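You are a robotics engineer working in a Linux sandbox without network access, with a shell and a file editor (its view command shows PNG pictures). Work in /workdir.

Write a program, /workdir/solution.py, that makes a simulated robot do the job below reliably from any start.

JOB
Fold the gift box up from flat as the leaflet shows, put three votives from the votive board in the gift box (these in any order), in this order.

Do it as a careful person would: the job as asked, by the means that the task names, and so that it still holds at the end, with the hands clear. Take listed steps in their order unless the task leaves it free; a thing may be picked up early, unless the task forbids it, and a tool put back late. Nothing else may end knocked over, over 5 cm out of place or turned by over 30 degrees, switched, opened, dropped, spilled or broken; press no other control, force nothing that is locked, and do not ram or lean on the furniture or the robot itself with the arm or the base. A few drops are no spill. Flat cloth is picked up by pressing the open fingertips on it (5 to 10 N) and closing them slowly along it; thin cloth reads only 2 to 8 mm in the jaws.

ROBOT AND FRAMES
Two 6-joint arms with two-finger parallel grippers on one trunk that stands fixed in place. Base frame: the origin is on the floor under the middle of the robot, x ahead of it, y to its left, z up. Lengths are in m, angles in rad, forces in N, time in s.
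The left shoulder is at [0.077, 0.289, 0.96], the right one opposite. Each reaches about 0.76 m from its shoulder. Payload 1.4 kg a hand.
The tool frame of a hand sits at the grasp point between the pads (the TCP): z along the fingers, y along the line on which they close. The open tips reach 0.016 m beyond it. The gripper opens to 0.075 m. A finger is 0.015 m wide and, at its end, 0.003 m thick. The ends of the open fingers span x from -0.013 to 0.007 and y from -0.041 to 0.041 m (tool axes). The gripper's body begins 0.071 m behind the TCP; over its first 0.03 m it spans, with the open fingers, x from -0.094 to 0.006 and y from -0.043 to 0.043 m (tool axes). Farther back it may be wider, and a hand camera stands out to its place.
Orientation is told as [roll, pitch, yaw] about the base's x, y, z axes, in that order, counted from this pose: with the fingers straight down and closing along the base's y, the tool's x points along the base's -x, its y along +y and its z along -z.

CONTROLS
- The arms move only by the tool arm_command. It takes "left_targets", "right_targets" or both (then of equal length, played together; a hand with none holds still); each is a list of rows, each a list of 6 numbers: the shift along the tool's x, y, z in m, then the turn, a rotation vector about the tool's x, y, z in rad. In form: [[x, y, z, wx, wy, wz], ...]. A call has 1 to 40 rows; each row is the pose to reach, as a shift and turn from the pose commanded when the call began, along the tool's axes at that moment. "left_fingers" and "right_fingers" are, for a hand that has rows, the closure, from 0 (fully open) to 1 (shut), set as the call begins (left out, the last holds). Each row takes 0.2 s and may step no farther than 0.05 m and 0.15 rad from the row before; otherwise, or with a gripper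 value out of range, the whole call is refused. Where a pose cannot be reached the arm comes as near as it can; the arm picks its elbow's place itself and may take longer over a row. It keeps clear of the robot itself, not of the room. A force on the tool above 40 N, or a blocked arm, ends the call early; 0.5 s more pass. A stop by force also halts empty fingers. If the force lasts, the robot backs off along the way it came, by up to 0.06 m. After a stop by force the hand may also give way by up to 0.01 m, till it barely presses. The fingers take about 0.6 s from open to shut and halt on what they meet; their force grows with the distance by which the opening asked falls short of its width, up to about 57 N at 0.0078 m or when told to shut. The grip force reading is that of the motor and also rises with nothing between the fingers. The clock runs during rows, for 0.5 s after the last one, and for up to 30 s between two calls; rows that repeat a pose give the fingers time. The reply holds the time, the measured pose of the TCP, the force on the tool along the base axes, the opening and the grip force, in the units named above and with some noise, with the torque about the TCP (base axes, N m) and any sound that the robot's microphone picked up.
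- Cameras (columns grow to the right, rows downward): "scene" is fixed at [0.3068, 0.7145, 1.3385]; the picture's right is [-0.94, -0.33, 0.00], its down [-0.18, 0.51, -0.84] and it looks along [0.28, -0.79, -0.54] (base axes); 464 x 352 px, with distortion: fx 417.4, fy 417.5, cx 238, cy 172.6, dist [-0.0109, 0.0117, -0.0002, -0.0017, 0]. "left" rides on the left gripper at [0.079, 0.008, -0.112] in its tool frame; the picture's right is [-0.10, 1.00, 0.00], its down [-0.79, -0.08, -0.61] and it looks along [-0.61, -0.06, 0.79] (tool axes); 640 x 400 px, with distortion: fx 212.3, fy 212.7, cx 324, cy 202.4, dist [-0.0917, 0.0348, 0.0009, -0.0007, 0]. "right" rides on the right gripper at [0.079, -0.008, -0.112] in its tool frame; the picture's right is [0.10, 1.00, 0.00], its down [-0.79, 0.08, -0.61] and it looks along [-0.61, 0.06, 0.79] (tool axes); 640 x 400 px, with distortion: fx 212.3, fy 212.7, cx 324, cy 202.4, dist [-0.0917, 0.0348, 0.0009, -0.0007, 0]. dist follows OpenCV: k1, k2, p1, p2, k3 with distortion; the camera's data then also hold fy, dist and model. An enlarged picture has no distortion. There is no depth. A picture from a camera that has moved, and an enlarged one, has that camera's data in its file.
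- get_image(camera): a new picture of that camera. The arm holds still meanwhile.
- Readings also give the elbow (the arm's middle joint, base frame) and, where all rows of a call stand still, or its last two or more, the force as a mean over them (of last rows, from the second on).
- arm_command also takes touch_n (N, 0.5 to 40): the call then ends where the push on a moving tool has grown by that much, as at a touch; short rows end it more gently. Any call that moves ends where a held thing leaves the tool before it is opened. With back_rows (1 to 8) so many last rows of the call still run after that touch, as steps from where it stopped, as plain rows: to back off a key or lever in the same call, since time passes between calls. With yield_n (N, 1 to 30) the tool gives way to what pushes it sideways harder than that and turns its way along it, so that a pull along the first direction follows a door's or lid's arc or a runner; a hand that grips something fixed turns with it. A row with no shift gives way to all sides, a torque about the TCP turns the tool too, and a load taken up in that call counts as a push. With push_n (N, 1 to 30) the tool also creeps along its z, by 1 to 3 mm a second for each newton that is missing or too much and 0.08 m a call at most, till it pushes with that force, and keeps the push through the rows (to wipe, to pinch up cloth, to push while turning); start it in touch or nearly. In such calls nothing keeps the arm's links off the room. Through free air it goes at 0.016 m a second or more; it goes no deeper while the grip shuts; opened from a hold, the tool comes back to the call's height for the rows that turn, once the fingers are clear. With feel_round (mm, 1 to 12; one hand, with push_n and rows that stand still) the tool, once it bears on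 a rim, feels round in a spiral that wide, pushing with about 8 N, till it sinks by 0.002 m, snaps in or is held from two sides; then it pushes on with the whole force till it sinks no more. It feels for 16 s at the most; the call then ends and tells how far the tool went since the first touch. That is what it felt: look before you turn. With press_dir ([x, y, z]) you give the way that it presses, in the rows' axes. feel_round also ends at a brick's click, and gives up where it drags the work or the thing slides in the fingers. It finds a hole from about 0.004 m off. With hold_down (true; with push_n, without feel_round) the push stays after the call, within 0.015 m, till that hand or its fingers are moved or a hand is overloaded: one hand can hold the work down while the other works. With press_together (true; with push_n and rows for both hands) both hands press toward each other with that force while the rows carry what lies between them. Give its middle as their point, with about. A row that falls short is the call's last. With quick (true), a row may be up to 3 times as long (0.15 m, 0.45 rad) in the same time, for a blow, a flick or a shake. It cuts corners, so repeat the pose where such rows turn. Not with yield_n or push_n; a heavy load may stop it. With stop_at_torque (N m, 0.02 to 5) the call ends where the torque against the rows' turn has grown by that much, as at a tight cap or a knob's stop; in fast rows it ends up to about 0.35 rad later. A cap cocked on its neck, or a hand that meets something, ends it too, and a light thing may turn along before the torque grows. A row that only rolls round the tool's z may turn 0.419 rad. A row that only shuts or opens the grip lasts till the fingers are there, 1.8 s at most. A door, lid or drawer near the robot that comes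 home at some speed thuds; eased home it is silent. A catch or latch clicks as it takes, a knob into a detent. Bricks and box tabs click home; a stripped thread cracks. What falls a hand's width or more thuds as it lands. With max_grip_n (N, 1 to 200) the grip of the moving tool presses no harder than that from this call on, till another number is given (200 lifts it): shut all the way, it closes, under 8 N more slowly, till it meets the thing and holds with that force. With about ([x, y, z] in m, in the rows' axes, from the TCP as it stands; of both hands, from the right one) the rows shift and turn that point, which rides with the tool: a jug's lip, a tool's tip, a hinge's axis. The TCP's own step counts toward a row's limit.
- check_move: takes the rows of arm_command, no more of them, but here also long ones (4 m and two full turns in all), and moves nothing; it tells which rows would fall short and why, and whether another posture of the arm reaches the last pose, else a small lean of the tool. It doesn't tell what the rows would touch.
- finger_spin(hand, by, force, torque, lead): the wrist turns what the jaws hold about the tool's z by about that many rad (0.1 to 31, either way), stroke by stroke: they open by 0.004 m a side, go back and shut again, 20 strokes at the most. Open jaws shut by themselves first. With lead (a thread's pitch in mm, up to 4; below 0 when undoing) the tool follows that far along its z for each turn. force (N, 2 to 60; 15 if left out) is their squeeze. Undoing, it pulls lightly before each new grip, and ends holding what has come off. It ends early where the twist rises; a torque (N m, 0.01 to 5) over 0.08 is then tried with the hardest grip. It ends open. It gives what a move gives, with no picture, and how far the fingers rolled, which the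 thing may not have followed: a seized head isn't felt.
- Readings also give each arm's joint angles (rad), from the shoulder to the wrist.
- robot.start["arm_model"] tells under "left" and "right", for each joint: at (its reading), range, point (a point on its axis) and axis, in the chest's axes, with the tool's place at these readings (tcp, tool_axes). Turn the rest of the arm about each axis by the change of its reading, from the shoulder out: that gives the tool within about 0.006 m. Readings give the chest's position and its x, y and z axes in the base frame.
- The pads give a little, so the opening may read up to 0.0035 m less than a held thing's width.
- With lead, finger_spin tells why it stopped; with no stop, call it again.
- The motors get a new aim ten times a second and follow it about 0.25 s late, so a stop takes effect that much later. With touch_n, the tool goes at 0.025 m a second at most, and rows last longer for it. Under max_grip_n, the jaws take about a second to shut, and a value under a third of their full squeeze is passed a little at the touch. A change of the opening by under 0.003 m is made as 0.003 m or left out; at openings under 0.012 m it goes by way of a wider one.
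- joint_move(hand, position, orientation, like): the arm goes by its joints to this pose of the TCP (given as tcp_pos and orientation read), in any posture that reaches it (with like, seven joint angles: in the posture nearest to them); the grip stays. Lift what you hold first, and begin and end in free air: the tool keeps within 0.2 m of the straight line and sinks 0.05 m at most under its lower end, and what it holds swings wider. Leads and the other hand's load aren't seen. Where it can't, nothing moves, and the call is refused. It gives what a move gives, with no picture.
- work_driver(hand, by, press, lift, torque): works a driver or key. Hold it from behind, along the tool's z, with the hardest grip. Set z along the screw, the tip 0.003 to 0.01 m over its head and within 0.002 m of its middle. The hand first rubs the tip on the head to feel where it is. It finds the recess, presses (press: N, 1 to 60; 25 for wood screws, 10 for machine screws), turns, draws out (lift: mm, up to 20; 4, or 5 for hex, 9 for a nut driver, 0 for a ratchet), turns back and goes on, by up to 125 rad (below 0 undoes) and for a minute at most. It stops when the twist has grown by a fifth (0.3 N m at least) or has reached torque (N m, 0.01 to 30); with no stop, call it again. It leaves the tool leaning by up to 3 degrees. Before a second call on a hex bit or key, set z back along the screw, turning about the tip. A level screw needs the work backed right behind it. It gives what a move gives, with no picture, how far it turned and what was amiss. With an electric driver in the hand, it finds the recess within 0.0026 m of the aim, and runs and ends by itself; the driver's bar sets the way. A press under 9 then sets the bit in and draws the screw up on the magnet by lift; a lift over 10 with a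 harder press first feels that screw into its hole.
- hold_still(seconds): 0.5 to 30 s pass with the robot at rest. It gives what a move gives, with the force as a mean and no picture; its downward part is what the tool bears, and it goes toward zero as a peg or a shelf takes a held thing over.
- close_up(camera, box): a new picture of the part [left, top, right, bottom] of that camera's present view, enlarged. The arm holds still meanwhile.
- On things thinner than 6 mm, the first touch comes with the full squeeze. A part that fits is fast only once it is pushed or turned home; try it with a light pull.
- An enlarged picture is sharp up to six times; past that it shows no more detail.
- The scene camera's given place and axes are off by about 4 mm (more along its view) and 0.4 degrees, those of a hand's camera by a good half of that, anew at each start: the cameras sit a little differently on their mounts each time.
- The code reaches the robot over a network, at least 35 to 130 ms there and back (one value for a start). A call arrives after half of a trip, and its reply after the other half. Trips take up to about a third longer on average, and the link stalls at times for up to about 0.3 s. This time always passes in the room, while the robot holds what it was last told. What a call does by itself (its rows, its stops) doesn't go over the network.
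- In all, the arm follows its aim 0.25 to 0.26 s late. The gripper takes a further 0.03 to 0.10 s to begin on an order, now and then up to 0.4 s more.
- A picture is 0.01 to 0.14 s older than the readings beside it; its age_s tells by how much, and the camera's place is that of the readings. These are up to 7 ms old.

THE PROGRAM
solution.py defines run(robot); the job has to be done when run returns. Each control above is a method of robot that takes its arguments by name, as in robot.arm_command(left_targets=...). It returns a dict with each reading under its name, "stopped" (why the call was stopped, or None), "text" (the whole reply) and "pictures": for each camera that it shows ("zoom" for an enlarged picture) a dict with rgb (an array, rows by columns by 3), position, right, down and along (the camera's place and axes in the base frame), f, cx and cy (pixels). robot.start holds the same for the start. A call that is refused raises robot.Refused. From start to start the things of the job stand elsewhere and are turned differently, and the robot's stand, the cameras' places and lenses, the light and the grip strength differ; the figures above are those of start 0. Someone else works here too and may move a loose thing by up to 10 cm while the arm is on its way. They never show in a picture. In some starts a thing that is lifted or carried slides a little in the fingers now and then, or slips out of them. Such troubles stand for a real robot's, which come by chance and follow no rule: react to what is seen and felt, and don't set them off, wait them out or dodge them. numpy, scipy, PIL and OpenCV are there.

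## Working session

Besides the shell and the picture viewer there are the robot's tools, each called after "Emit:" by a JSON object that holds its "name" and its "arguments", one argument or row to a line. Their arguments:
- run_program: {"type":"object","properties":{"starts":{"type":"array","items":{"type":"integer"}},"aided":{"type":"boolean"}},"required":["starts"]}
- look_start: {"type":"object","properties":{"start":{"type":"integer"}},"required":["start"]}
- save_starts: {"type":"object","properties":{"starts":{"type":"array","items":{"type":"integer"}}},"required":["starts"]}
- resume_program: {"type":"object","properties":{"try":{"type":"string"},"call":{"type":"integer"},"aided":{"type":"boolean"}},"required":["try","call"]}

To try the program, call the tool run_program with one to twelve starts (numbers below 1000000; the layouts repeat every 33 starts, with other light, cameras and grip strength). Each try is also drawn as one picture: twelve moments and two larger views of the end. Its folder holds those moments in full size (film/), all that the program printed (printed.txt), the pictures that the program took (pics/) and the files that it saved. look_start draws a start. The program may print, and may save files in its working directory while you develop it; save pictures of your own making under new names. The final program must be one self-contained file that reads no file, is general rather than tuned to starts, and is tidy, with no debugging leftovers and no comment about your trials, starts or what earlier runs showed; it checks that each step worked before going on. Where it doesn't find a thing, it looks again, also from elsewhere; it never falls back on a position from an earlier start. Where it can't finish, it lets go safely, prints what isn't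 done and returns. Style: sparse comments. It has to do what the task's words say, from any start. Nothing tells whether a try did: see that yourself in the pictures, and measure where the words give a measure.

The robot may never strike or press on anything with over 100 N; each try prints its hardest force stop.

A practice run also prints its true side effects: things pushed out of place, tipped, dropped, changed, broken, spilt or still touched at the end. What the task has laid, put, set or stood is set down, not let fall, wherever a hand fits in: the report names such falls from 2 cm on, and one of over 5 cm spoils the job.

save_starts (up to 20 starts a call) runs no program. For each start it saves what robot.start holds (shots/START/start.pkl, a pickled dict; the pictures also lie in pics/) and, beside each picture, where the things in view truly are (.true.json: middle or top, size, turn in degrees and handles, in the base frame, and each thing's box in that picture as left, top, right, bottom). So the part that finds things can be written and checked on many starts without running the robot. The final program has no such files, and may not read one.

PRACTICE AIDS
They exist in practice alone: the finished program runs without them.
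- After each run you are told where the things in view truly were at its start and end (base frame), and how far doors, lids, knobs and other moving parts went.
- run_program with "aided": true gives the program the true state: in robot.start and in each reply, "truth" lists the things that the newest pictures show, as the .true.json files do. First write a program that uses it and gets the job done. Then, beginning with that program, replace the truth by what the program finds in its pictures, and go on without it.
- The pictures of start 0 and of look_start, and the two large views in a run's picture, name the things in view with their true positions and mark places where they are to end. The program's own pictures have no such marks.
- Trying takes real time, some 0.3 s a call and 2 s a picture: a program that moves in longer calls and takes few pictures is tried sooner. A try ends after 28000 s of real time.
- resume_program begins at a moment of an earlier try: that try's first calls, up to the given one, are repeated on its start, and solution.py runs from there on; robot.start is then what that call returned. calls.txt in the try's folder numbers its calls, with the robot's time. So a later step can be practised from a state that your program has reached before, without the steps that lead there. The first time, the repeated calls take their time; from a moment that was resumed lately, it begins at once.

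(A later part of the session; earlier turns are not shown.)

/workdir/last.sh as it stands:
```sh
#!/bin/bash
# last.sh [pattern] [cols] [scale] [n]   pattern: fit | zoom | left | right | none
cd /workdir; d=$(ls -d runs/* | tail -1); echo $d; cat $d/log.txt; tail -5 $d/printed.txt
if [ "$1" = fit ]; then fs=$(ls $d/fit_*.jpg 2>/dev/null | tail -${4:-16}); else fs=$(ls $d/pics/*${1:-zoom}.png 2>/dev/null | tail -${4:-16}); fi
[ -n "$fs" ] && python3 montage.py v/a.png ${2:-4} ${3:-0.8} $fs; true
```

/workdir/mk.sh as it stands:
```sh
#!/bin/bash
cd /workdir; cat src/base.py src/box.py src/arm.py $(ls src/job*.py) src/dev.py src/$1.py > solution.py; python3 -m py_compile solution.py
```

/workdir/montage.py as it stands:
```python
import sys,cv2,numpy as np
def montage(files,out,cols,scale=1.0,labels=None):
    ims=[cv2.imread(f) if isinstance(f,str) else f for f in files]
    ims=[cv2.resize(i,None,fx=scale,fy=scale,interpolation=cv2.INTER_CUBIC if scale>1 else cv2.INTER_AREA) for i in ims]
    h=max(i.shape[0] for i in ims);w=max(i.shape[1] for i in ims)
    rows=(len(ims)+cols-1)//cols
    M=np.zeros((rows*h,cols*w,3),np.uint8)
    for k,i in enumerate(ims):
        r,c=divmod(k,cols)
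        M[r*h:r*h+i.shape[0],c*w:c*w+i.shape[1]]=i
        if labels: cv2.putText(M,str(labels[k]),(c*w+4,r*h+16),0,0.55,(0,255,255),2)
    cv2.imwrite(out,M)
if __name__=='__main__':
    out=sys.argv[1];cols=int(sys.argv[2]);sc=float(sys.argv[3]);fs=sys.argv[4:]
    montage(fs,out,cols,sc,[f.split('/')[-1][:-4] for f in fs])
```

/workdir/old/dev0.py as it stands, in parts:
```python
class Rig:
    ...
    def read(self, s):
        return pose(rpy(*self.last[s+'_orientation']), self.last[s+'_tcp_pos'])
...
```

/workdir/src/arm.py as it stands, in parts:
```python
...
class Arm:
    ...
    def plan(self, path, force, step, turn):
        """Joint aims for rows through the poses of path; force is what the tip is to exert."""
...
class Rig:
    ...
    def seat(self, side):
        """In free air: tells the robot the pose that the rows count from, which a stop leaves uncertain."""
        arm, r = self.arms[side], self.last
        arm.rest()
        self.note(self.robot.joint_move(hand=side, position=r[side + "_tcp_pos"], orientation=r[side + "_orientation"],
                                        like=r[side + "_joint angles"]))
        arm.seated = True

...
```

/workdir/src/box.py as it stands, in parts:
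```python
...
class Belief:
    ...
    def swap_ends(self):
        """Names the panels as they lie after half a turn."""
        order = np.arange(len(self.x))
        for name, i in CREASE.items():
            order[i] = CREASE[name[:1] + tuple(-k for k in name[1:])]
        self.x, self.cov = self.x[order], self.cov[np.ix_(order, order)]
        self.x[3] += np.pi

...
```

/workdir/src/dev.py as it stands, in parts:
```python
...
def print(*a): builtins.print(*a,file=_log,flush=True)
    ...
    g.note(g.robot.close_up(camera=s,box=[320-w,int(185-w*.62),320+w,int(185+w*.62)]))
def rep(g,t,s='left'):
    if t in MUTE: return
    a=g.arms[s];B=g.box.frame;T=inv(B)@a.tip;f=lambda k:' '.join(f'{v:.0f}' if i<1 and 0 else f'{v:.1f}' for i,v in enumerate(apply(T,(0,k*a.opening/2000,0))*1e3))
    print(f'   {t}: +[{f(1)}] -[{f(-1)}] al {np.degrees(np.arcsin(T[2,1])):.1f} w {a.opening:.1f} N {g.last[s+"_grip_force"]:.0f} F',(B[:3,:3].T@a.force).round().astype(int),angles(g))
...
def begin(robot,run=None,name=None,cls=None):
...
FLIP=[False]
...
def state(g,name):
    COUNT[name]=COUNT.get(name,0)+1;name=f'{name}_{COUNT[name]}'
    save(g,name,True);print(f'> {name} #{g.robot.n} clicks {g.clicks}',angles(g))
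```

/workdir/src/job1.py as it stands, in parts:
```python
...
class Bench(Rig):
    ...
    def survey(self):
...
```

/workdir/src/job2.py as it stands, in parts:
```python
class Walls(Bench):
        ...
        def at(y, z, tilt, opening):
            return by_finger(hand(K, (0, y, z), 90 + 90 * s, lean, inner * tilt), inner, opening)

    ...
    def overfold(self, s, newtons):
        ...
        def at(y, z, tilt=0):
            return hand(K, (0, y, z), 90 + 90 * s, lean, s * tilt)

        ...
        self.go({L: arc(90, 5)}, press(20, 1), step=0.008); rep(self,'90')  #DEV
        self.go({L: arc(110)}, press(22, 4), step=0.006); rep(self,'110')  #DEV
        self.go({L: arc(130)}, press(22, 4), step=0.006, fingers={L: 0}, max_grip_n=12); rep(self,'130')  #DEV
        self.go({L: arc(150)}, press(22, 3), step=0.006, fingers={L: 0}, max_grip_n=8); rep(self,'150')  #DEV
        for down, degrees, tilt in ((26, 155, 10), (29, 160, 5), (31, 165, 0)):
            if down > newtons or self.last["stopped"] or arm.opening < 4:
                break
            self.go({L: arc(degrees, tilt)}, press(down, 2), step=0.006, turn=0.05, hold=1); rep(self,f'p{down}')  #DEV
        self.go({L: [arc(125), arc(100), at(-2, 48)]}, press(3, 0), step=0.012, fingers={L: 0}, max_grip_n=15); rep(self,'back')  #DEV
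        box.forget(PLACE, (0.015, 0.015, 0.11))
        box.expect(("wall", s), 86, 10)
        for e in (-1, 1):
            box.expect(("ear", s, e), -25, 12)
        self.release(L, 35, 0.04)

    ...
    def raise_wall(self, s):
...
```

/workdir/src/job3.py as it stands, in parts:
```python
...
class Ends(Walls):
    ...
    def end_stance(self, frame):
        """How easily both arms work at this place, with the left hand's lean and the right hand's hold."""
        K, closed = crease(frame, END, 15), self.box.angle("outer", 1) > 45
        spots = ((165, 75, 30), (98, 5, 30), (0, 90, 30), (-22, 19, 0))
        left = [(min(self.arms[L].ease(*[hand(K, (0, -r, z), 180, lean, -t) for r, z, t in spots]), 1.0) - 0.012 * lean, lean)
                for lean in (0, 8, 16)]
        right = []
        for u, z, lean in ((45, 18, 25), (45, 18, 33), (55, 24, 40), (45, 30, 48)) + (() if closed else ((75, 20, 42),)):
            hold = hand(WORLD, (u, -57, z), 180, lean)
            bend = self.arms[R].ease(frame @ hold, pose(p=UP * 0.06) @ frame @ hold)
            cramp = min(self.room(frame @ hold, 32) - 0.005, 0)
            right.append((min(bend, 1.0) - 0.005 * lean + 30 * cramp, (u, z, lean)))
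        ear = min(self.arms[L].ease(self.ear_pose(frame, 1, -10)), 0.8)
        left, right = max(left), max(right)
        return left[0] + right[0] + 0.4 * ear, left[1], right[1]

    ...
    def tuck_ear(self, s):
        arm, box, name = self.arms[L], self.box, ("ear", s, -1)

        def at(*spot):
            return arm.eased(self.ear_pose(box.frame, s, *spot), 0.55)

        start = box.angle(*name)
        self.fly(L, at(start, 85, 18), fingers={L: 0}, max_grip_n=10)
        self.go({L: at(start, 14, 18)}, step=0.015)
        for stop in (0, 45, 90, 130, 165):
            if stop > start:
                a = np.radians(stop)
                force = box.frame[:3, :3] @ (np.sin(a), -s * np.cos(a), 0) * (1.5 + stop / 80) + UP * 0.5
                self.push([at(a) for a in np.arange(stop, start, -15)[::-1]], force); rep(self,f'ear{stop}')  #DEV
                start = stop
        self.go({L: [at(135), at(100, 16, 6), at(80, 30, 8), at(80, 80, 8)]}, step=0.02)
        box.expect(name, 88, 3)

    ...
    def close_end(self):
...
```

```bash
cat > plan.py <<'E'
from lay3 import *
import time,sys
exec(''.join(open(f'src/{f}.py').read() for f in('base','box','arm','job1','job2','job3','job4')))
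class Rb:
    start=st
def setup(i):
    g=Job(Rb());box=g.box;box.x[2]=.74
    B,y=tb(i);box.x[PLACE]=B[0,3],B[1,3],np.radians(y)
    o=g.outline(box.x[PLACE]);g.front,g.left=o[:,0].min(),o[:,1].max()+.012;g.back=max(o[:,0].max()+.01,box.x[0]+.165)
    g.votives=[np.array(t['centre'][:2]) for t in things(i,'votive')];g.board=np.array(g.votives)
    return g
f=lambda p:f'({p[0]:.2f} {p[1]:.2f} {np.degrees(p[2]):.0f})'
if __name__=='__main__':
  for i in (map(int,sys.argv[1:]) if sys.argv[1:] else range(33)):
    g=setup(i);box=g.box;t=time.time();s=f'{i} {f(box.x[PLACE])} e{g.front:.2f}'
    for w in(-1,1):
        p=g.wall_place(w);s+=' | '+(f(p) if not g.is_at(p) else 'stay')+' %.2f %.2f'%tuple(g.stance(g.framed(p),w,k)[0] for k in(0,1));box.x[PLACE]=p
        box.expect(('wall',w),90,1)
        for e in(-1,1): box.expect(('ear',w,e),-35,1)
    for k in range(2):
        p=g.end_place();a=g.end_stance(g.framed(p));s+=f' | {f(p)} {a[0]:.2f} {a[1]} {a[2]}';box.x[PLACE]=p
        for n in('outer','top','inner'): box.expect((n,1),90,1)
        for w in(-1,1): box.expect(('ear',w,1),90,1)
    print(s,f'{time.time()-t:.0f}s',flush=True)
E
time python3 plan.py
```

```text
0 (0.52 0.10 -117) e0.37 | (0.45 0.10 -117) 1.30 1.80 | (0.44 0.10 -50) 1.14 1.59 | (0.43 0.04 -78) 2.20 0 (45, 18, 25) | (0.43 0.04 -78) 2.20 0 (45, 18, 25) 3s
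1 (0.45 0.14 -74) e0.31 | stay 1.40 2.23 | (0.38 0.14 -50) 1.38 1.97 | (0.38 0.10 -88) 2.20 0 (45, 18, 25) | (0.38 0.10 -88) 2.20 0 (45, 18, 25) 3s
2 (0.39 0.19 -65) e0.24 | stay 1.61 3.07 | (0.37 0.19 -50) 1.33 1.95 | (0.41 0.12 -68) 2.20 0 (45, 18, 25) | (0.37 0.10 -88) 2.20 0 (45, 18, 25) 3s
3 (0.45 0.12 -102) e0.32 | stay 1.28 1.91 | (0.39 0.12 -50) 1.34 1.89 | (0.39 0.10 -88) 2.20 0 (45, 18, 25) | (0.39 0.04 -88) 2.20 0 (45, 18, 25) 3s
4 (0.42 0.12 -110) e0.28 | stay 1.36 2.15 | (0.37 0.12 -50) 1.43 2.03 | (0.37 0.04 -88) 2.20 0 (45, 18, 25) | (0.37 0.04 -88) 2.20 0 (45, 18, 25) 3s
5 (0.50 0.30 -98) e0.38 | stay 1.31 1.70 | (0.44 0.25 -50) 1.13 1.44 | (0.44 0.18 -78) 2.16 0 (45, 18, 33) | (0.44 0.16 -78) 2.20 0 (45, 18, 25) 3s
6 (0.52 0.26 -68) e0.37 | stay 1.26 1.80 | (0.44 0.26 -50) 1.12 1.46 | (0.43 0.21 -78) 2.12 0 (55, 24, 40) | (0.43 0.16 -78) 2.20 0 (45, 18, 25) 3s
7 (0.50 0.25 -104) e0.37 | stay 1.26 1.68 | (0.43 0.25 -50) 1.15 1.49 | (0.44 0.23 -78) 2.12 0 (55, 24, 40) | (0.44 0.16 -88) 2.20 0 (45, 18, 25) 3s
8 (0.49 0.16 -59) e0.33 | stay 1.36 1.97 | (0.40 0.16 -50) 1.26 1.81 | (0.40 0.13 -88) 2.20 0 (45, 18, 25) | (0.40 0.10 -88) 2.20 0 (45, 18, 25) 3s
9 (0.53 0.20 -86) e0.41 | (0.49 0.20 -86) 1.28 1.92 | (0.48 0.20 -50) 1.12 1.38 | (0.47 0.16 -78) 2.15 0 (45, 18, 33) | (0.47 0.10 -68) 2.20 0 (45, 18, 25) 3s
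10 (0.51 0.08 -71) e0.37 | stay 1.27 1.63 | (0.43 0.08 -50) 1.17 1.62 | (0.44 0.08 -88) 2.20 0 (45, 18, 25) | (0.42 0.04 -68) 2.20 0 (45, 18, 25) 3s
11 (0.47 0.25 -111) e0.33 | stay 1.37 1.86 | (0.39 0.25 -50) 1.32 1.69 | (0.40 0.19 -88) 2.20 0 (45, 18, 25) | (0.40 0.16 -88) 2.20 0 (45, 18, 25) 3s
12 (0.44 0.19 -88) e0.33 | stay 1.37 2.29 | (0.39 0.19 -50) 1.22 1.79 | (0.40 0.17 -88) 2.20 0 (45, 18, 25) | (0.40 0.10 -88) 2.20 0 (45, 18, 25) 3s
13 (0.46 0.24 -81) e0.34 | stay 1.35 2.18 | (0.40 0.24 -50) 1.27 1.63 | (0.41 0.22 -88) 2.16 0 (45, 18, 33) | (0.41 0.16 -88) 2.20 0 (45, 18, 25) 3s
14 (0.50 0.07 -88) e0.39 | stay 1.21 1.57 | (0.46 0.07 -50) 1.13 1.48 | (0.45 0.04 -68) 2.20 0 (45, 18, 25) | (0.45 0.04 -68) 2.20 0 (45, 18, 25) 3s
15 (0.49 0.19 -62) e0.34 | stay 1.34 2.00 | (0.41 0.19 -50) 1.18 1.73 | (0.44 0.14 -68) 2.20 0 (45, 18, 25) | (0.41 0.10 -88) 2.20 0 (45, 18, 25) 3s
16 (0.50 0.13 -63) e0.35 | stay 1.30 1.83 | (0.41 0.13 -50) 1.23 1.75 | (0.42 0.04 -88) 2.20 0 (45, 18, 25) | (0.42 0.04 -88) 2.20 0 (45, 18, 25) 3s
17 (0.44 0.12 -111) e0.30 | stay 1.30 1.93 | (0.37 0.12 -50) 1.44 2.04 | (0.39 0.10 -68) 2.20 0 (45, 18, 25) | (0.37 0.04 -88) 2.20 0 (45, 18, 25) 3s
18 (0.53 0.19 -69) e0.39 | stay 1.28 1.67 | (0.45 0.19 -50) 1.16 1.50 | (0.45 0.14 -78) 2.20 0 (45, 18, 25) | (0.45 0.10 -78) 2.20 0 (45, 18, 25) 3s
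19 (0.47 0.12 -100) e0.35 | stay 1.30 1.79 | (0.41 0.12 -50) 1.23 1.74 | (0.41 0.10 -68) 2.20 0 (45, 18, 25) | (0.42 0.04 -88) 2.20 0 (45, 18, 25) 3s
20 (0.42 0.12 -105) e0.28 | stay 1.36 2.21 | (0.37 0.12 -50) 1.43 2.04 | (0.36 0.04 -88) 2.20 0 (45, 18, 25) | (0.37 0.04 -88) 2.20 0 (45, 18, 25) 3s
21 (0.49 0.06 -88) e0.38 | stay 1.30 1.62 | (0.44 0.06 -50) 1.12 1.55 | (0.43 0.04 -68) 2.20 0 (45, 18, 25) | (0.43 0.04 -68) 2.20 0 (45, 18, 25) 3s
22 (0.50 0.07 -107) e0.37 | (0.44 0.07 -107) 1.28 1.84 | (0.43 0.07 -50) 1.17 1.61 | (0.42 0.04 -68) 2.20 0 (45, 18, 25) | (0.42 0.04 -68) 2.20 0 (45, 18, 25) 3s
23 (0.43 0.02 -105) e0.30 | stay 1.31 1.73 | (0.37 0.02 -50) 1.38 1.89 | (0.37 0.03 -78) 2.20 0 (45, 18, 25) | (0.37 0.03 -78) 2.20 0 (45, 18, 25) 3s
24 (0.38 0.12 -118) e0.23 | stay 1.43 2.37 | (0.37 0.12 -50) 1.43 2.04 | (0.37 0.09 -68) 2.20 0 (45, 18, 25) | (0.37 0.04 -88) 2.20 0 (45, 18, 25) 3s
25 (0.47 0.14 -114) e0.32 | stay 1.30 1.79 | (0.38 0.14 -50) 1.34 1.92 | (0.39 0.15 -68) 2.20 0 (45, 18, 25) | (0.39 0.10 -88) 2.20 0 (45, 18, 25) 3s
26 (0.46 0.02 -56) e0.30 | stay 1.28 1.71 | (0.37 0.02 -50) 1.38 1.88 | (0.37 0.01 -68) 2.20 0 (45, 18, 25) | (0.37 0.01 -68) 2.20 0 (45, 18, 25) 3s
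27 (0.37 0.21 -72) e0.23 | stay 1.55 3.21 | (0.36 0.21 -50) 1.30 1.93 | (0.37 0.16 -88) 2.20 0 (45, 18, 25) | (0.37 0.16 -88) 2.20 0 (45, 18, 25) 3s
28 (0.52 0.17 -58) e0.36 | stay 1.28 1.79 | (0.42 0.17 -50) 1.15 1.66 | (0.42 0.12 -68) 2.20 0 (45, 18, 25) | (0.43 0.10 -88) 2.20 0 (45, 18, 25) 3s
29 (0.50 0.16 -84) e0.38 | stay 1.28 1.76 | (0.45 0.16 -50) 1.18 1.53 | (0.44 0.12 -78) 2.20 0 (45, 18, 25) | (0.44 0.10 -78) 2.20 0 (45, 18, 25) 3s
30 (0.42 0.19 -118) e0.27 | stay 1.46 2.14 | (0.37 0.19 -50) 1.33 1.95 | (0.37 0.13 -88) 2.20 0 (45, 18, 25) | (0.37 0.10 -88) 2.20 0 (45, 18, 25) 3s
31 (0.50 0.14 -76) e0.37 | stay 1.27 1.78 | (0.43 0.14 -50) 1.14 1.63 | (0.42 0.11 -68) 2.20 0 (45, 18, 25) | (0.44 0.10 -88) 2.20 0 (45, 18, 25) 3s
32 (0.44 0.15 -109) e0.30 | stay 1.35 2.05 | (0.37 0.15 -50) 1.40 2.01 | (0.37 0.15 -88) 2.20 0 (45, 18, 25) | (0.37 0.10 -88) 2.20 0 (45, 18, 25) 3s
real	1m33.672s
user	1m30.426s
sys	0m3.260s
```

```bash
cd /workdir
cat > src/main.py <<'E'
def run(robot):
    g=begin(robot);MUTE.update(['hover','press','open','up','90','110','roll14'])
    try:
        g.seat(L);g.survey();state(g,'survey')
        g.raise_wall(-1);g.raise_wall(1)
        g.close_end()
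        g.box.swap_ends();FLIP[0]=True
        g.close_end()
    except Exception:
        import traceback;print(traceback.format_exc()[-900:])
E
./mk.sh main
```

```text
(no output)
```

Emit:
{"name": "run_program", "arguments": {
  "starts": [12],
  "aided": true
}}

```text
start 12: the program ran to its end; ended at 388 s after 274 calls; force stops 0; side effects: fair box front is still touched; fair box left front ear is still touched; picture: runs/071_start12/film.png
truly, at the start (base frame, m): gift box middle [0.442, 0.194, 0.741], turned -88.0 degrees; votive middle [0.404, -0.104, 0.769], turned -88.0 degrees; gift box inside top [0.446, 0.194, 0.743], turned -88.0 degrees; votive middle [0.578, -0.098, 0.769], turned -88.0 degrees; votive middle [0.491, -0.101, 0.769], turned -88.0 degrees; gift box front wall middle [0.359, 0.191, 0.741], turned to -0.0 degrees (shut 90.0, open 0.0); gift box right front ear middle [0.365, 0.066, 0.741], turned to -0.0 degrees (shut 90.0, open 0.0); gift box left front ear middle [0.355, 0.315, 0.741], turned to -0.0 degrees (shut 90.0, open 0.0); gift box right outer wall middle [0.447, 0.064, 0.741], turned to 0.0 degrees (shut 90.0, open 0.0); gift box right wall top middle [0.449, 0.034, 0.741], turned to -0.0 degrees (shut 90.0, open 0.0); gift box left outer wall middle [0.436, 0.324, 0.741], turned to 0.0 degrees (shut 90.0, open 0.0); gift box right inner wall middle [0.45, 0.005, 0.741], turned to -0.0 degrees (shut 90.0, open 0.0); gift box left wall top middle [0.435, 0.354, 0.741], turned to -0.0 degrees (shut 90.0, open 0.0); gift box back wall middle [0.525, 0.198, 0.741], turned to -0.0 degrees (shut 90.0, open 0.0); gift box left inner wall middle [0.434, 0.383, 0.741], turned to -0.0 degrees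 (shut 90.0, open 0.0); gift box right back ear middle [0.529, 0.073, 0.741], turned to -0.0 degrees (shut 90.0, open 0.0)
truly, at the end (base frame, m): gift box middle [0.397, 0.162, 0.742], turned -88.0 degrees; votive middle [0.404, -0.104, 0.769], turned -88.0 degrees; gift box inside top [0.401, 0.162, 0.743], turned -88.0 degrees; votive middle [0.578, -0.098, 0.769], turned -88.0 degrees; votive middle [0.491, -0.101, 0.769], turned -88.0 degrees; gift box left front ear middle [0.341, 0.235, 0.767], turned to 172.0 degrees (shut 90.0, open 0.0); gift box front wall middle [0.341, 0.159, 0.768], turned to 90.2 degrees (shut 90.0, open 0.0); gift box right front ear middle [0.343, 0.035, 0.767], turned to -5.8 degrees (shut 90.0, open 0.0); gift box left outer wall middle [0.392, 0.292, 0.742], turned to 0.0 degrees (shut 90.0, open 0.0); gift box right outer wall middle [0.402, 0.032, 0.742], turned to 0.1 degrees (shut 90.0, open 0.0); gift box left wall top middle [0.391, 0.321, 0.742], turned to 0.0 degrees (shut 90.0, open 0.0); gift box back wall middle [0.455, 0.164, 0.768], turned to 87.3 degrees (shut 90.0, open 0.0); gift box left back ear middle [0.46, 0.287, 0.766], turned to -23.4 degrees (shut 90.0, open 0.0); gift box right wall top middle [0.403, 0.002, 0.742], turned to 0.0 degrees (shut 90.0, open 0.0); gift box left inner wall middle [0.39, 0.351, 0.742], turned to 0.0 degrees (shut 90.0, open 0.0); gift box right back ear middle [0.469, 0.042, 0.766], turned to -23.3 degrees (shut 90.0, open 0.0)
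truly, parts that move: gift box front wall turns from 90 (shut) to 0 (open) degrees: -0 at the start, -0 to 145.8 on the way, 90.2 at the end; gift box right front ear turns from 90 (shut) to 0 (open) degrees: -0 at the start, -18.6 to -0 on the way, -5.8 at the end; gift box left front ear turns from 90 (shut) to 0 (open) degrees: -0 at the start, -18.6 to 172 on the way, 172 at the end; gift box right outer wall turns from 90 (shut) to 0 (open) degrees: 0 at the start, 0 to 0.2 on the way, 0.1 at the end; gift box right wall top turns from 90 (shut) to 0 (open) degrees: -0 at the start, -0 to -0 on the way, 0 at the end; gift box left outer wall turns from 90 (shut) to 0 (open) degrees: 0 at the start, 0 to 0.3 on the way, 0 at the end; gift box right inner wall turns from 90 (shut) to 0 (open) degrees: -0 at the start, -0 to -0 on the way, -0 at the end; gift box left wall top turns from 90 (shut) to 0 (open) degrees: -0 at the start, -0 to -0 on the way, 0 at the end
```

```bash
cd /workdir; ./last.sh none | cut -c1-210
```

```text
runs/071_start12
  look#4 l 161 s0.03 0.452 0.203 0.748 -85.7  | T  box 0.442 0.194 -88
  look#6 l 172 s0.02 0.452 0.202 0.747 -85.7  | T  box 0.442 0.194 -88
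  look#8 l 119 s0.01 0.453 0.200 0.745 -85.5  | T  box 0.442 0.194 -88
  look#10 l 119 s0.01 0.454 0.198 0.746 -86.2  | T  box 0.442 0.194 -88
  look#12 l 110 s0.01 0.452 0.199 0.747 -86.3  | T  box 0.442 0.194 -88
  votives [ 594 -102][16 -4] [ 506 -106][15 -5] [ 418 -110][14 -6]
> survey_1 #14 clicks 0  box 0.442 0.194 -88
  look#17 l 88 s0.01 0.451 0.198 0.748 -86.6  | T  box 0.442 0.194 -88
   shut: +[-41.2 -43.7 -2.4] -[-41.8 -112.6 -4.6] al 1.9 w 68.9 N 14 F [ 0 -6 29]  box 0.441 0.194 -88
   roll27: +[-39.8 -40.4 2.5] -[-40.5 -98.1 30.9] al -26.3 w 64.3 N 7 F [ 1 -5 29] fw=38 box 0.441 0.194 -87
   off: +[-39.4 -40.2 73.3] -[-39.4 -115.0 78.6] al -4.0 w 74.9 N 0 F [1 2 1] fw=14 box 0.441 0.194 -87
  look#30 l 123 s0.02 0.451 0.198 0.748 -86.5 w-=11~15 | T fw=14 box 0.441 0.194 -87
> wall-1_1 #30 clicks 0 fw=14 box 0.441 0.194 -87
  look#33 l 80 s0.01 0.450 0.198 0.748 -86.7 w-=12~2 | T fw=14 box 0.441 0.194 -87
   shut: +[-42.5 -43.6 -1.7] -[-42.2 -111.0 -4.0] al 1.9 w 67.4 N 8 F [ 1 -5 27] fw=14 box 0.439 0.194 -87
   roll27: +[-41.5 -43.1 2.5] -[-41.7 -95.6 28.8] al -26.6 w 58.8 N 8 F [ 1 -4 29] fw=52 box 0.439 0.194 -87
   off: +[-40.3 -40.1 73.8] -[-40.3 -114.9 77.9] al -3.1 w 74.9 N 0 F [1 2 0] fw=22 box 0.439 0.194 -87
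  look#45 l 125 s0.01 0.449 0.198 0.748 -86.6 w-=20~15 | T fw=22 box 0.439 0.194 -87
> wall-1_2 #45 clicks 0 fw=22 box 0.439 0.194 -87
  look#48 l 79 s0.01 0.448 0.198 0.748 -86.7 w-=20~2 | T fw=22 box 0.439 0.194 -87
   shut: +[-41.2 -42.7 -1.8] -[-41.8 -108.7 -4.0] al 1.9 w 66.0 N 12 F [ 0 -5 28] fw=22 box 0.438 0.194 -87
   roll27: +[-40.4 -43.6 2.9] -[-41.0 -92.4 27.4] al -26.6 w 54.7 N 8 F [ 0 -4 29] fw=60 box 0.438 0.194 -87
   off: +[-40.5 -43.3 75.0] -[-40.3 -117.8 80.1] al -3.9 w 74.6 N 0 F [1 2 0] fw=27 box 0.438 0.194 -87
  look#63 l 124 s0.01 0.448 0.198 0.748 -86.4 w-=26~15 | T fw=27 box 0.438 0.194 -87
> wall-1_3 #63 clicks 0 fw=27 box 0.438 0.194 -87
  look#66 l 88 s0.01 0.447 0.198 0.748 -86.5 w-=26 | T fw=27 box 0.438 0.194 -87
   shut: +[-41.9 -43.5 -0.8] -[-42.0 -98.7 -3.1] al 2.4 w 55.2 N 5 F [ 0 -5 27] fw=39 box 0.437 0.194 -87
   roll27: +[-40.9 -40.5 3.6] -[-41.0 -52.5 9.1] al -24.7 w 13.2 N 7 F [ 0 -4 29] fw=117 box 0.438 0.194 -87
   close: +[-41.2 -45.7 4.4] -[-41.3 -48.0 5.6] al -27.9 w 2.6 N 14 F [ 1 -6 19] fw=118 box 0.443 0.193 -88
   off: +[-40.1 -45.2 74.8] -[-40.0 -119.5 79.9] al -3.9 w 74.4 N 0 F [0 3 0] fw=62 box 0.443 0.194 -88
  look#79 l 120 s0.01 0.452 0.198 0.748 -87.2 w-=64~15 | T fw=62 box 0.443 0.194 -88
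> wall-1_4 #79 clicks 0 fw=62 box 0.443 0.194 -88
   pinch: +[-39.9 -60.0 42.7] -[-39.9 -62.2 42.5] al 3.8 w 2.2 N 27 F [-1  0  5] fw=86 box 0.444 0.193 -88
   130: +[-40.0 -16.8 26.4] -[-40.0 -26.2 28.7] al -13.7 w 9.6 N 12 F [ 0 -5 19] fw=139 lfe=-3 rfe=-3 box 0.444 0.193 -88
   150: +[-40.2 -14.7 23.6] -[-40.1 -24.4 26.2] al -15.2 w 10.1 N 12 F [-1 -4 24] fw=143 lfe=-11 rfe=-11 box 0.444 0.193 -88
   p26: +[-38.8 -13.4 21.7] -[-38.7 -25.0 23.9] al -10.4 w 11.8 N 12 F [ 2  0 25] fw=146 lfe=-19 rfe=-19 box 0.444 0.193 -88
  TEXT stopped in row 6 (left hand): the held thing left the tool; the commanded pose is now the measured one
   back: +[-38.7 -53.6 35.9] -[-38.7 -56.2 36.5] al -12.4 w 2.6 N 14 F [0 3 0] fw=102 lfe=-6 rfe=-6 box 0.439 0.192 -88
  look#96 l 115 s0.02 0.449 0.196 0.748 -87.0 w-=83~10 e--=-5~12 e-+=-16~12 | T fw=80 lfe=-6 rfe=-6 box 0.441 0.192 -88
> wall-1_5 #96 clicks 0 fw=80 lfe=-6 rfe=-6 box 0.441 0.192 -88
carry -1 [ 0.    -0.058  0.036] [ 0.05  0.   -1.  ] 4 4 [ 0.402  0.196 -0.873]
   carried: +[-0.1 -56.6 35.8] -[-0.1 -59.0 35.8] al 0.5 w 2.4 N 22 F [0 1 1] fw=90 lfe=-6 rfe=-6 box 0.398 0.194 -52
  look#104 l 92 s0.02 0.408 0.195 0.748 -50.5 w-=83 e--=-5 e-+=-15~4 | T fw=80 lfe=-6 rfe=-6 box 0.398 0.194 -51
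  look#107 l 69 s0.01 0.409 0.194 0.747 -50.6 w-=83 e--=-5 e-+=-15 | T fw=80 lfe=-6 rfe=-6 box 0.398 0.194 -51
   shut: +[-40.0 107.4 -2.4] -[-41.2 37.2 0.4] al -2.3 w 70.3 N 8 F [ 1  6 25] fw=80 lfe=-6 rfe=-6 box 0.399 0.195 -52
   roll27: +[-43.0 36.2 -0.4] -[-43.0 36.2 -0.4] al 22.6 w 0.0 N 0 F [ 2  2 22] fw=80 lfe=-6 rfe=-6 box 0.400 0.196 -51
   off: +[-39.3 109.6 81.5] -[-38.8 34.9 76.6] al 3.7 w 74.9 N 0 F [-2 -2  0] fw=80 lfe=-6 rfe=-6 box 0.399 0.194 -51
  look#122 l 110 s0.02 0.409 0.198 0.747 -50.2 w-=83 e--=-5 e-+=-15 w+=1~15 | T fw=80 lfe=-6 rfe=-6 box 0.399 0.194 -51
> wall1_1 #122 clicks 0 fw=80 lfe=-6 rfe=-6 box 0.399 0.194 -51
  look#125 l 67 s0.01 0.408 0.197 0.747 -50.4 w-=83 e--=-5 e-+=-15 w+=2~2 | T fw=80 lfe=-6 rfe=-6 box 0.399 0.194 -51
   shut: +[-40.6 107.2 -1.8] -[-41.5 38.1 1.0] al -2.3 w 69.1 N 10 F [ 2  5 25] fw=80 lfe=-6 rfe=-6 box 0.400 0.195 -51
   roll27: +[-44.0 38.7 0.3] -[-44.0 38.7 0.3] al 21.6 w 0.0 N 0 F [ 2  2 21] fw=80 lfe=-6 rfe=-6 box 0.401 0.196 -51
   off: +[-36.6 115.9 83.0] -[-35.9 41.6 76.4] al 5.1 w 74.6 N 0 F [-2 -2 -1] fw=80 lfe=-6 rfe=-6 box 0.401 0.195 -51
  look#137 l 110 s0.01 0.411 0.199 0.747 -50.3 w-=83 e--=-5 e-+=-15 w+=2~15 | T fw=80 lfe=-6 rfe=-6 box 0.401 0.195 -51
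> wall1_2 #137 clicks 0 fw=80 lfe=-6 rfe=-6 box 0.401 0.195 -51
  look#140 l 64 s0.01 0.410 0.198 0.747 -50.5 w-=83 e--=-5 e-+=-15 w+=2~2 | T fw=80 lfe=-6 rfe=-6 box 0.401 0.195 -51
   shut: +[-41.1 106.9 -1.9] -[-42.2 36.7 0.7] al -2.2 w 70.3 N 14 F [ 1  6 26] fw=80 lfe=-6 rfe=-6 box 0.402 0.196 -51
   roll27: +[-44.2 35.5 -0.3] -[-44.2 35.5 -0.3] al 22.5 w 0.0 N 11 F [ 2  2 24] fw=80 lfe=-6 rfe=-6 box 0.403 0.197 -51
   off: +[-36.1 113.9 82.8] -[-35.5 39.3 76.1] al 5.2 w 74.9 N 0 F [-2 -2  0] fw=80 lfe=-6 rfe=-6 box 0.403 0.196 -51
  look#155 l 110 s0.01 0.413 0.199 0.747 -50.2 w-=83 e--=-5 e-+=-15 | T fw=80 lfe=-6 rfe=-6 box 0.403 0.196 -51
> wall1_3 #155 clicks 0 fw=80 lfe=-6 rfe=-6 box 0.403 0.196 -51
  look#158 l 67 s0.01 0.412 0.199 0.747 -50.4 w-=83 e--=-5 e-+=-15 w+=1~2 | T fw=80 lfe=-6 rfe=-6 box 0.403 0.196 -51
   shut: +[-40.7 107.2 -1.9] -[-40.6 38.2 0.9] al -2.3 w 69.1 N 11 F [ 2  4 25] fw=80 lfe=-6 rfe=-6 box 0.403 0.197 -51
   roll27: +[-41.5 94.0 28.3] -[-41.4 37.4 0.4] al 26.2 w 63.1 N 7 F [ 1  6 24] bw=37 fw=80 lfe=-6 rfe=-6 box 0.403 0.197 -51
   off: +[-36.6 118.8 83.0] -[-36.1 44.2 76.1] al 5.3 w 74.9 N 0 F [-2 -3  0] bw=14 fw=80 lfe=-6 rfe=-6 box 0.403 0.197 -51
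  look#173 l 103 s0.01 0.413 0.200 0.746 -50.4 w-=83 e--=-5 e-+=-15 w+=14~15 | T bw=14 fw=80 lfe=-6 rfe=-6 box 0.403 0.197 -51
> wall1_4 #173 clicks 0 bw=14 fw=80 lfe=-6 rfe=-6 box 0.403 0.197 -51
  look#176 l 43 s0.01 0.413 0.200 0.746 -50.5 w-=83 e--=-5 e-+=-14 w+=13~2 | T bw=14 fw=80 lfe=-6 rfe=-6 box 0.403 0.197 -51
   shut: +[-40.3 104.9 -2.1] -[-41.1 37.8 0.7] al -2.4 w 67.2 N 14 F [ 1  3 26] bw=14 fw=80 lfe=-6 rfe=-6 box 0.404 0.197 -51
   roll27: +[-41.6 91.4 25.7] -[-41.5 40.3 0.3] al 26.4 w 57.1 N 7 F [ 0  7 21] bw=51 fw=80 lfe=-6 rfe=-6 box 0.404 0.197 -51
   off: +[-36.2 121.2 83.0] -[-36.0 46.6 76.3] al 5.2 w 74.9 N 0 F [-2 -1  0] bw=21 fw=80 lfe=-6 rfe=-6 box 0.404 0.197 -51
  look#191 l 95 s0.02 0.414 0.201 0.746 -50.3 w-=83 e--=-5 e-+=-14 w+=21~15 | T bw=21 fw=80 lfe=-6 rfe=-6 box 0.404 0.197 -51
> wall1_5 #191 clicks 0 bw=21 fw=80 lfe=-6 rfe=-6 box 0.404 0.197 -51
  look#194 l 45 s0.01 0.413 0.200 0.746 -50.4 w-=83 e--=-5 e-+=-14 w+=21 | T bw=21 fw=80 lfe=-6 rfe=-6 box 0.404 0.197 -51
   shut: +[-40.0 104.5 -2.0] -[-40.5 38.6 0.8] al -2.4 w 66.0 N 15 F [ 0  5 26] bw=21 fw=80 lfe=-6 rfe=-6 box 0.406 0.199 -51
   roll27: +[-41.3 90.5 24.2] -[-40.7 43.5 0.6] al 26.6 w 52.6 N 8 F [ 1  8 21] bw=59 fw=80 lfe=-6 rfe=-6 box 0.406 0.199 -51
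   off: +[-35.2 124.7 83.3] -[-34.9 50.6 76.5] al 5.2 w 74.4 N 0 F [-2 -2  0] bw=26 fw=80 lfe=-6 rfe=-6 box 0.404 0.197 -51
  look#207 l 97 s0.01 0.415 0.200 0.746 -50.3 w-=83 e--=-5 e-+=-14 w+=27~15 | T bw=26 fw=80 lfe=-6 rfe=-6 box 0.404 0.197 -51
> wall1_6 #207 clicks 0 bw=26 fw=80 lfe=-6 rfe=-6 box 0.404 0.197 -51
  look#210 l 54 s0.01 0.414 0.200 0.746 -50.4 w-=83 e--=-5 e-+=-14 w+=27 | T bw=26 fw=80 lfe=-6 rfe=-6 box 0.404 0.197 -51
   shut: +[-40.8 97.3 -1.8] -[-40.8 39.1 0.9] al -2.7 w 58.3 N 8 F [ 1  3 26] bw=34 fw=80 lfe=-6 rfe=-6 box 0.406 0.198 -51
   roll27: +[-42.2 50.3 6.3] -[-42.2 36.6 0.2] al 23.8 w 14.9 N 8 F [ 2  4 25] bw=116 fw=80 lfe=-6 rfe=-6 box 0.406 0.198 -51
   close: +[-40.4 43.6 2.9] -[-40.4 41.3 1.7] al 27.8 w 2.6 N 17 F [ 0  4 18] bw=118 fw=79 lfe=-6 rfe=-6 box 0.400 0.192 -51
   off: +[-36.4 116.0 83.6] -[-36.2 41.4 76.9] al 5.1 w 74.9 N 0 F [-2 -1  0] bw=62 fw=79 lfe=-6 rfe=-6 box 0.397 0.189 -51
  look#226 l 88 s0.01 0.408 0.193 0.746 -49.6 w-=83 e--=-5 e-+=-14 w+=65~15 | T bw=62 fw=79 lfe=-6 rfe=-6 box 0.397 0.189 -51
> wall1_7 #226 clicks 0 bw=62 fw=79 lfe=-6 rfe=-6 box 0.397 0.189 -51
   pinch: +[-39.6 75.0 43.1] -[-39.6 70.2 43.1] al -0.6 w 4.8 N 26 F [ 0 -1  7] bw=71 fw=79 lfe=-6 rfe=-6 box 0.397 0.189 -51
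   130: +[-41.7 19.8 27.0] -[-41.8 11.6 25.2] al 12.3 w 8.4 N 12 F [ 2  3 16] bw=139 fw=79 lbe=-4 lfe=-6 rbe=-4 rfe=-6 box 0.397 0.189 -51
   150: +[-41.4 17.8 24.0] -[-41.6 9.5 21.8] al 14.5 w 8.6 N 13 F [ 1  2 24] bw=144 fw=79 lbe=-13 lfe=-6 rbe=-13 rfe=-6 box 0.397 0.189 -51
   p26: +[-43.1 18.1 19.9] -[-43.3 8.4 18.1] al 10.4 w 9.8 N 11 F [ 0 -1 27] bw=147 fw=79 lbe=-21 lfe=-6 rbe=-21 rfe=-6 box 0.397 0.189 -51
   p29: +[-43.9 16.6 16.7] -[-44.0 6.0 15.7] al 5.4 w 10.6 N 12 F [ 0 -1 30] bw=150 fw=79 lbe=-29 lfe=-6 rbe=-29 rfe=-6 box 0.397 0.189 -51
   p31: +[-43.8 15.3 14.2] -[-44.0 4.0 14.2] al -0.0 w 11.3 N 11 F [ 1  0 33] bw=154 fw=79 lbe=-45 lfe=-6 rbe=-45 rfe=-6 box 0.397 0.189 -51
   back: +[-40.6 64.7 50.1] -[-40.6 62.3 50.1] al 1.5 w 2.4 N 15 F [-2 -1  4] bw=91 fw=79 lbe=-23 lfe=-6 rbe=-23 rfe=-6 box 0.403 0.195 -51
  look#244 l 116 s0.02 0.412 0.199 0.746 -50.2 w-=83 e--=-5 e-+=-14 w+=91~10 e+-=-24~12 e++=-23~12 | T bw=88 fw=79 lbe=-23 lfe=-6 rbe=-23 rfe=-6 box 0.402 0.195 -51
> wall1_8 #244 clicks 0 bw=88 fw=79 lbe=-23 lfe=-6 rbe=-23 rfe=-6 box 0.402 0.195 -51
carry -1 [ 0.    -0.058  0.036] [ 0.05  0.   -1.  ] 4 4 [ 0.407  0.16  -1.536]
   carried: +[0.1 -56.5 35.3] -[0.1 -58.9 35.3] al 0.3 w 2.4 N 26 F [0 2 1] bw=87 fw=90 lbe=-23 lfe=-6 rbe=-23 rfe=-6 box 0.398 0.162 -87
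  look#252 l 96 s0.01 0.408 0.164 0.746 -86.6 w-=83 e--=-5 e-+=-14 w+=91 e+-=-24 e++=-23 | T bw=87 fw=80 lbe=-23 lfe=-6 rbe=-23 rfe=-6 box 0.398 0.161 -87
  look#254 l 114 s0.05 0.408 0.166 0.746 -87.0 w-=83 e--=-5 e-+=-14 w+=91 e+-=-24 e++=-23 | T bw=87 fw=80 lbe=-23 lfe=-6 rbe=-23 rfe=-6 box 0.398 0.161 -87
end stance 0 (45, 18, 25)
  look#258 r 150 s0.02 0.408 0.166 0.746 -87.4 w-=83 e--=-5 e-+=-13 w+=91 e+-=-24 e++=-23 | T bw=87 fw=80 lfe=-6 rbe=-23 rfe=-6 box 0.398 0.161 -87
  look#260 r 84 s0.02 0.407 0.165 0.746 -87.5 w-=83 e--=-5 e-+=-13 w+=91 e+-=-24 e++=-23 | T bw=87 fw=80 lbe=-23 lfe=-6 rbe=-23 rfe=-6 box 0.398 0.161 -87
  look#262 r 97 s0.02 0.407 0.164 0.746 -87.6 w-=83 e--=-5 e-+=-13 w+=91 e+-=-24 e++=-23 | T bw=87 fw=80 lbe=-23 lfe=-6 rbe=-23 rfe=-6 box 0.398 0.161 -87
  look#264 r 94 s0.02 0.408 0.164 0.746 -87.3 w-=83 e--=-5 e-+=-13 w+=91 e+-=-24 e++=-23 | T bw=87 fw=80 lbe=-23 lfe=-6 rbe=-23 rfe=-6 box 0.398 0.161 -87
   held: +[47.4 -63.7 12.1] -[47.4 -61.3 12.1] al 0.4 w 2.4 N 32 F [ 1  0 22] bw=87 fw=90 lbe=-23 lfe=-6 rbe=-23 rfe=-6 box 0.397 0.162 -88
> held_1 #267 clicks 0 bw=87 fw=90 lbe=-23 lfe=-6 rbe=-23 rfe=-6 box 0.397 0.162 -88
   ear0: +[-139.8 -54.0 16.2] -[-139.8 -54.0 16.2] al -17.6 w 0.0 N 22 F [ 1 -3  2] bw=87 fw=90 lbe=-23 lfe=8 rbe=-23 rfe=-6 box 0.397 0.162 -88
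   ear45: +[-128.9 -24.9 16.5] -[-128.9 -24.9 16.5] al -13.1 w 0.0 N 22 F [ 0 -3  1] bw=87 fw=90 lbe=-23 lfe=59 rbe=-23 rfe=-6 box 0.397 0.162 -88
   ear90: +[-95.4 -14.7 17.5] -[-95.4 -14.7 17.5] al -0.8 w 0.0 N 22 F [-1 -1  0] bw=87 fw=90 lbe=-23 lfe=105 rbe=-23 rfe=-6 box 0.397 0.162 -88
   ear130: +[-68.2 -34.9 17.5] -[-68.2 -34.9 17.5] al 12.2 w 0.0 N 22 F [-1 -2  1] bw=87 fw=90 lbe=-23 lfe=151 rbe=-23 rfe=-6 box 0.397 0.162 -88
  TEXT left hand out of reach, approached as far as the arm can: row 4 (row 4: the arm would meet the other arm; short by 0.004 m and 0.017 rad)
Traceback (most recent call last):
  File "solution.py", line 1545, in run
    g.close_end()
    ~~~~~~~~~~~^^
  File "solution.py", line 1430, in close_end
    self.tuck_ear(s)
    ~~~~~~~~~~~~~^^^
  File "solution.py", line 1337, in tuck_ear
    self.push([at(a) for a in np.arange(stop, start, -15)[::-1]], force); rep(self,f'ear{stop}')  #DEV
    ~~~~~~~~~^^^^^^^^^^^^^^^^^^^^^^^^^^^^^^^^^^^^^^^^^^^^^^^^^^^^^^^^^^^
  File "solution.py", line 1313, in push
    return self.send({L: aims, R: self.arms[R].plan([self.held], -20 * UP - 0.6 * force * (1, 1, 0), 1, 1)}, **options)
           ~~~~~~~~~^^^^^^^^^^^^^^^^^^^^^^^^^^^^^^^^^^^^^^^^^^^^^^^^^^^^^^^^^^^^^^^^^^^^^^^^^^^^^^^^^^^^^^^^^^^^^^^^^^^
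  File "solution.py", line 594, in send
    raise Trouble("an arm fell short of its aim")
<run_path>.Trouble: an arm fell short of its aim
```

```bash
cd /workdir; python3 - <<'E'
s=open('src/job3.py').read()
s=s.replace("((45, 18, 25), (45, 18, 33), (55, 24, 40), (45, 30, 48))","((50, 18, 33), (55, 24, 40), (45, 30, 48))")
s=s.replace("(0, 45, 90, 130, 165)","(0, 45, 90, 125, 152)")
s=s.replace("[at(135), at(100, 16, 6)","[at(125), at(100, 16, 6)")
open('src/job3.py','w').write(s)
s=open('src/job2.py').read()
s=s.replace("""step=0.012, fingers={L: 0}, max_grip_n=15); rep(self,'back')""","""step=0.012, fingers={L: 18}, max_grip_n=200); rep(self,'back')""")
open('src/job2.py','w').write(s)
s=open('src/dev.py').read()
s=s.replace("if t in MUTE: return\n","")
s=s.replace("def rep(g,t,s='left'):\n        a=","def rep(g,t,s='left'):\n    a=")
open('src/dev.py','w').write(s)
E
grep -n -A3 "^def rep" src/dev.py | cut -c1-80
cat > lg.sh <<'E'
#!/bin/bash
# lg.sh [run-glob] [regex]  : state lines, texts, errors by default
cd /workdir; for d in $(ls -d runs/${1:-$(ls runs|tail -1)}*); do echo "== $d"; grep -E "${2:-^>|TEXT|Trouble|Error|line [0-9]|votives|^carry|stance}" $d/log.txt | sed -E 's/ (r|l)(b|f)e=-[0-9]+//g' | cut -c1-${3:-190}; done
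E
chmod +x lg.sh
cat > src/e1.py <<'E'
def run(robot):
    g=begin(robot,'071','wall1_8')
    try:
        g.close_end()
        g.box.swap_ends();FLIP[0]=True
        g.close_end()
    except Exception:
        import traceback;print(traceback.format_exc()[-900:])
E
./mk.sh e1; ./lg.sh 071 'roll14|hover|press:' | sed -n '13,27p'
```

```text
42:def rep(g,t,s='left'):
43-    a=g.arms[s];B=g.box.frame;T=inv(B)@a.tip;f=lambda k:' '.join(f'{v:.0f}' i
44-    print(f'   {t}: +[{f(1)}] -[{f(-1)}] al {np.degrees(np.arcsin(T[2,1])):.1
45-class Counted:
```

Emit:
{"name": "resume_program", "arguments": {
  "try": "071_start12",
  "call": 244,
  "aided": true
}}

```text
start 12: the program ran to its end; ended at 335 s after 0 calls; force stops 0; side effects: none; picture: runs/072_start12/film.png
truly, at the start (base frame, m): gift box middle [0.442, 0.194, 0.741], turned -88.0 degrees; votive middle [0.404, -0.104, 0.769], turned -88.0 degrees; gift box inside top [0.446, 0.194, 0.743], turned -88.0 degrees; votive middle [0.578, -0.098, 0.769], turned -88.0 degrees; votive middle [0.491, -0.101, 0.769], turned -88.0 degrees; gift box front wall middle [0.359, 0.191, 0.741], turned to -0.0 degrees (shut 90.0, open 0.0); gift box right front ear middle [0.365, 0.066, 0.741], turned to -0.0 degrees (shut 90.0, open 0.0); gift box left front ear middle [0.355, 0.315, 0.741], turned to -0.0 degrees (shut 90.0, open 0.0); gift box right outer wall middle [0.447, 0.064, 0.741], turned to 0.0 degrees (shut 90.0, open 0.0); gift box right wall top middle [0.449, 0.034, 0.741], turned to -0.0 degrees (shut 90.0, open 0.0); gift box left outer wall middle [0.436, 0.324, 0.741], turned to 0.0 degrees (shut 90.0, open 0.0); gift box right inner wall middle [0.45, 0.005, 0.741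], turned to -0.0 degrees (shut 90.0, open 0.0); gift box left wall top middle [0.435, 0.354, 0.741], turned to -0.0 degrees (shut 90.0, open 0.0); gift box back wall middle [0.525, 0.198, 0.741], turned to -0.0 degrees (shut 90.0, open 0.0); gift box left inner wall middle [0.434, 0.383, 0.741], turned to -0.0 degrees (shut 90.0, open 0.0); gift box right back ear middle [0.529, 0.073, 0.741], turned to -0.0 degrees (shut 90.0, open 0.0)
truly, at the end (base frame, m): gift box middle [0.402, 0.195, 0.742], turned -51.0 degrees; votive middle [0.404, -0.104, 0.769], turned -88.0 degrees; gift box inside top [0.406, 0.198, 0.743], turned -51.0 degrees; votive middle [0.491, -0.101, 0.769], turned -88.0 degrees; gift box left back ear middle [0.378, 0.333, 0.766], turned to -23.4 degrees (shut 90.0, open 0.0); gift box back wall middle [0.447, 0.231, 0.768], turned to 88.1 degrees (shut 90.0, open 0.0); gift box left outer wall middle [0.321, 0.296, 0.742], turned to 0.0 degrees (shut 90.0, open 0.0); gift box left wall top middle [0.302, 0.319, 0.742], turned to 0.0 degrees (shut 90.0, open 0.0); gift box left front ear middle [0.275, 0.252, 0.766], turned to -5.8 degrees (shut 90.0, open 0.0); gift box front wall middle [0.355, 0.157, 0.768], turned to 79.2 degrees (shut 90.0, open 0.0); gift box left inner wall middle [0.283, 0.342, 0.742], turned to 0.0 degrees (shut 90.0, open 0.0); gift box right back ear middle [0.532, 0.142, 0.766], turned to -23.4 degrees (shut 90.0, open 0.0); gift box right outer wall middle [0.484, 0.094, 0.742], turned to -0.0 degrees (shut 90.0, open 0.0); gift box right front ear middle [0.431, 0.058, 0.766], turned to -5.8 degrees (shut 90.0, open 0.0); gift box right wall top middle [0.503, 0.071, 0.742], turned to 0.0 degrees (shut 90.0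, open 0.0); gift box right inner wall middle [0.521, 0.048, 0.742], turned to -0.0 degrees (shut 90.0, open 0.0)
truly, parts that move: gift box front wall turns from 90 (shut) to 0 (open) degrees: -0 at the start, -0 to 145.8 on the way, 79.2 at the end; gift box right front ear turns from 90 (shut) to 0 (open) degrees: -0 at the start, -18.6 to -0 on the way, -5.8 at the end; gift box left front ear turns from 90 (shut) to 0 (open) degrees: -0 at the start, -18.6 to -0 on the way, -5.8 at the end; gift box right outer wall turns from 90 (shut) to 0 (open) degrees: 0 at the start, 0 to 0.2 on the way, -0 at the end; gift box right wall top turns from 90 (shut) to 0 (open) degrees: -0 at the start, -0 to -0 on the way, 0 at the end; gift box left outer wall turns from 90 (shut) to 0 (open) degrees: 0 at the start, 0 to 0.3 on the way, 0 at the end; gift box right inner wall turns from 90 (shut) to 0 (open) degrees: -0 at the start, -0 to -0 on the way, -0 at the end; gift box left wall top turns from 90 (shut) to 0 (open) degrees: -0 at the start, -0 to -0 on the way, 0 at the end
```

```bash
cd /workdir; ./lg.sh 072 . | grep -v look | tail -n +5
```

```text
    ~~~~~~~~~~~^^
  File "solution.py", line 1422, in close_end
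    self.carry(L, self.end_place(), 0.06)
                  ~~~~~~~~~~~~~~^^
  File "solution.py", line 1272, in end_place
    places = [self.near_place(y, yaw, 0.058 if yaw > -80 else 0.07) for yaw in (-88, -78, -68) for y in (0.16, 0.1, 0.04)]
              ~~~~~~~~~~~~~~~^^^^^^^^^^^^^^^^^^^^^^^^^^^^^^^^^^^^^^
  File "solution.py", line 1038, in near_place
    return self.clear_place(np.array([max(self.front + support, 0.37), y, np.radians(yaw)]), support)
           ~~~~~~~~~~~~~~~~^^^^^^^^^^^^^^^^^^^^^^^^^^^^^^^^^^^^^^^^^^^^^^^^^^^^^^^^^^^^^^^^^^^^^^^^^^
  File "solution.py", line 1033, in clear_place
    0.6 * (y.max(1) - self.left), 0.058 - near)
                      ^^^^^^^^^
AttributeError: 'Job' object has no attribute 'left'
```

```bash
cd /workdir; sed -i 's/self\.front\b/self.near_x/g; s/self\.left\b/self.left_y/g; s/self\.back\b/self.far_x/g' src/job*.py; sed -i 's/g\.front/g.near_x/g; s/g\.left/g.left_y/g; s/g\.back/g.far_x/g' plan.py
sed -i "s/    try:/    g.near_x,g.far_x,g.left_y=g.front,g.back,0.428\n    try:/" src/e1.py; ./mk.sh e1
```

```text
(no output)
```

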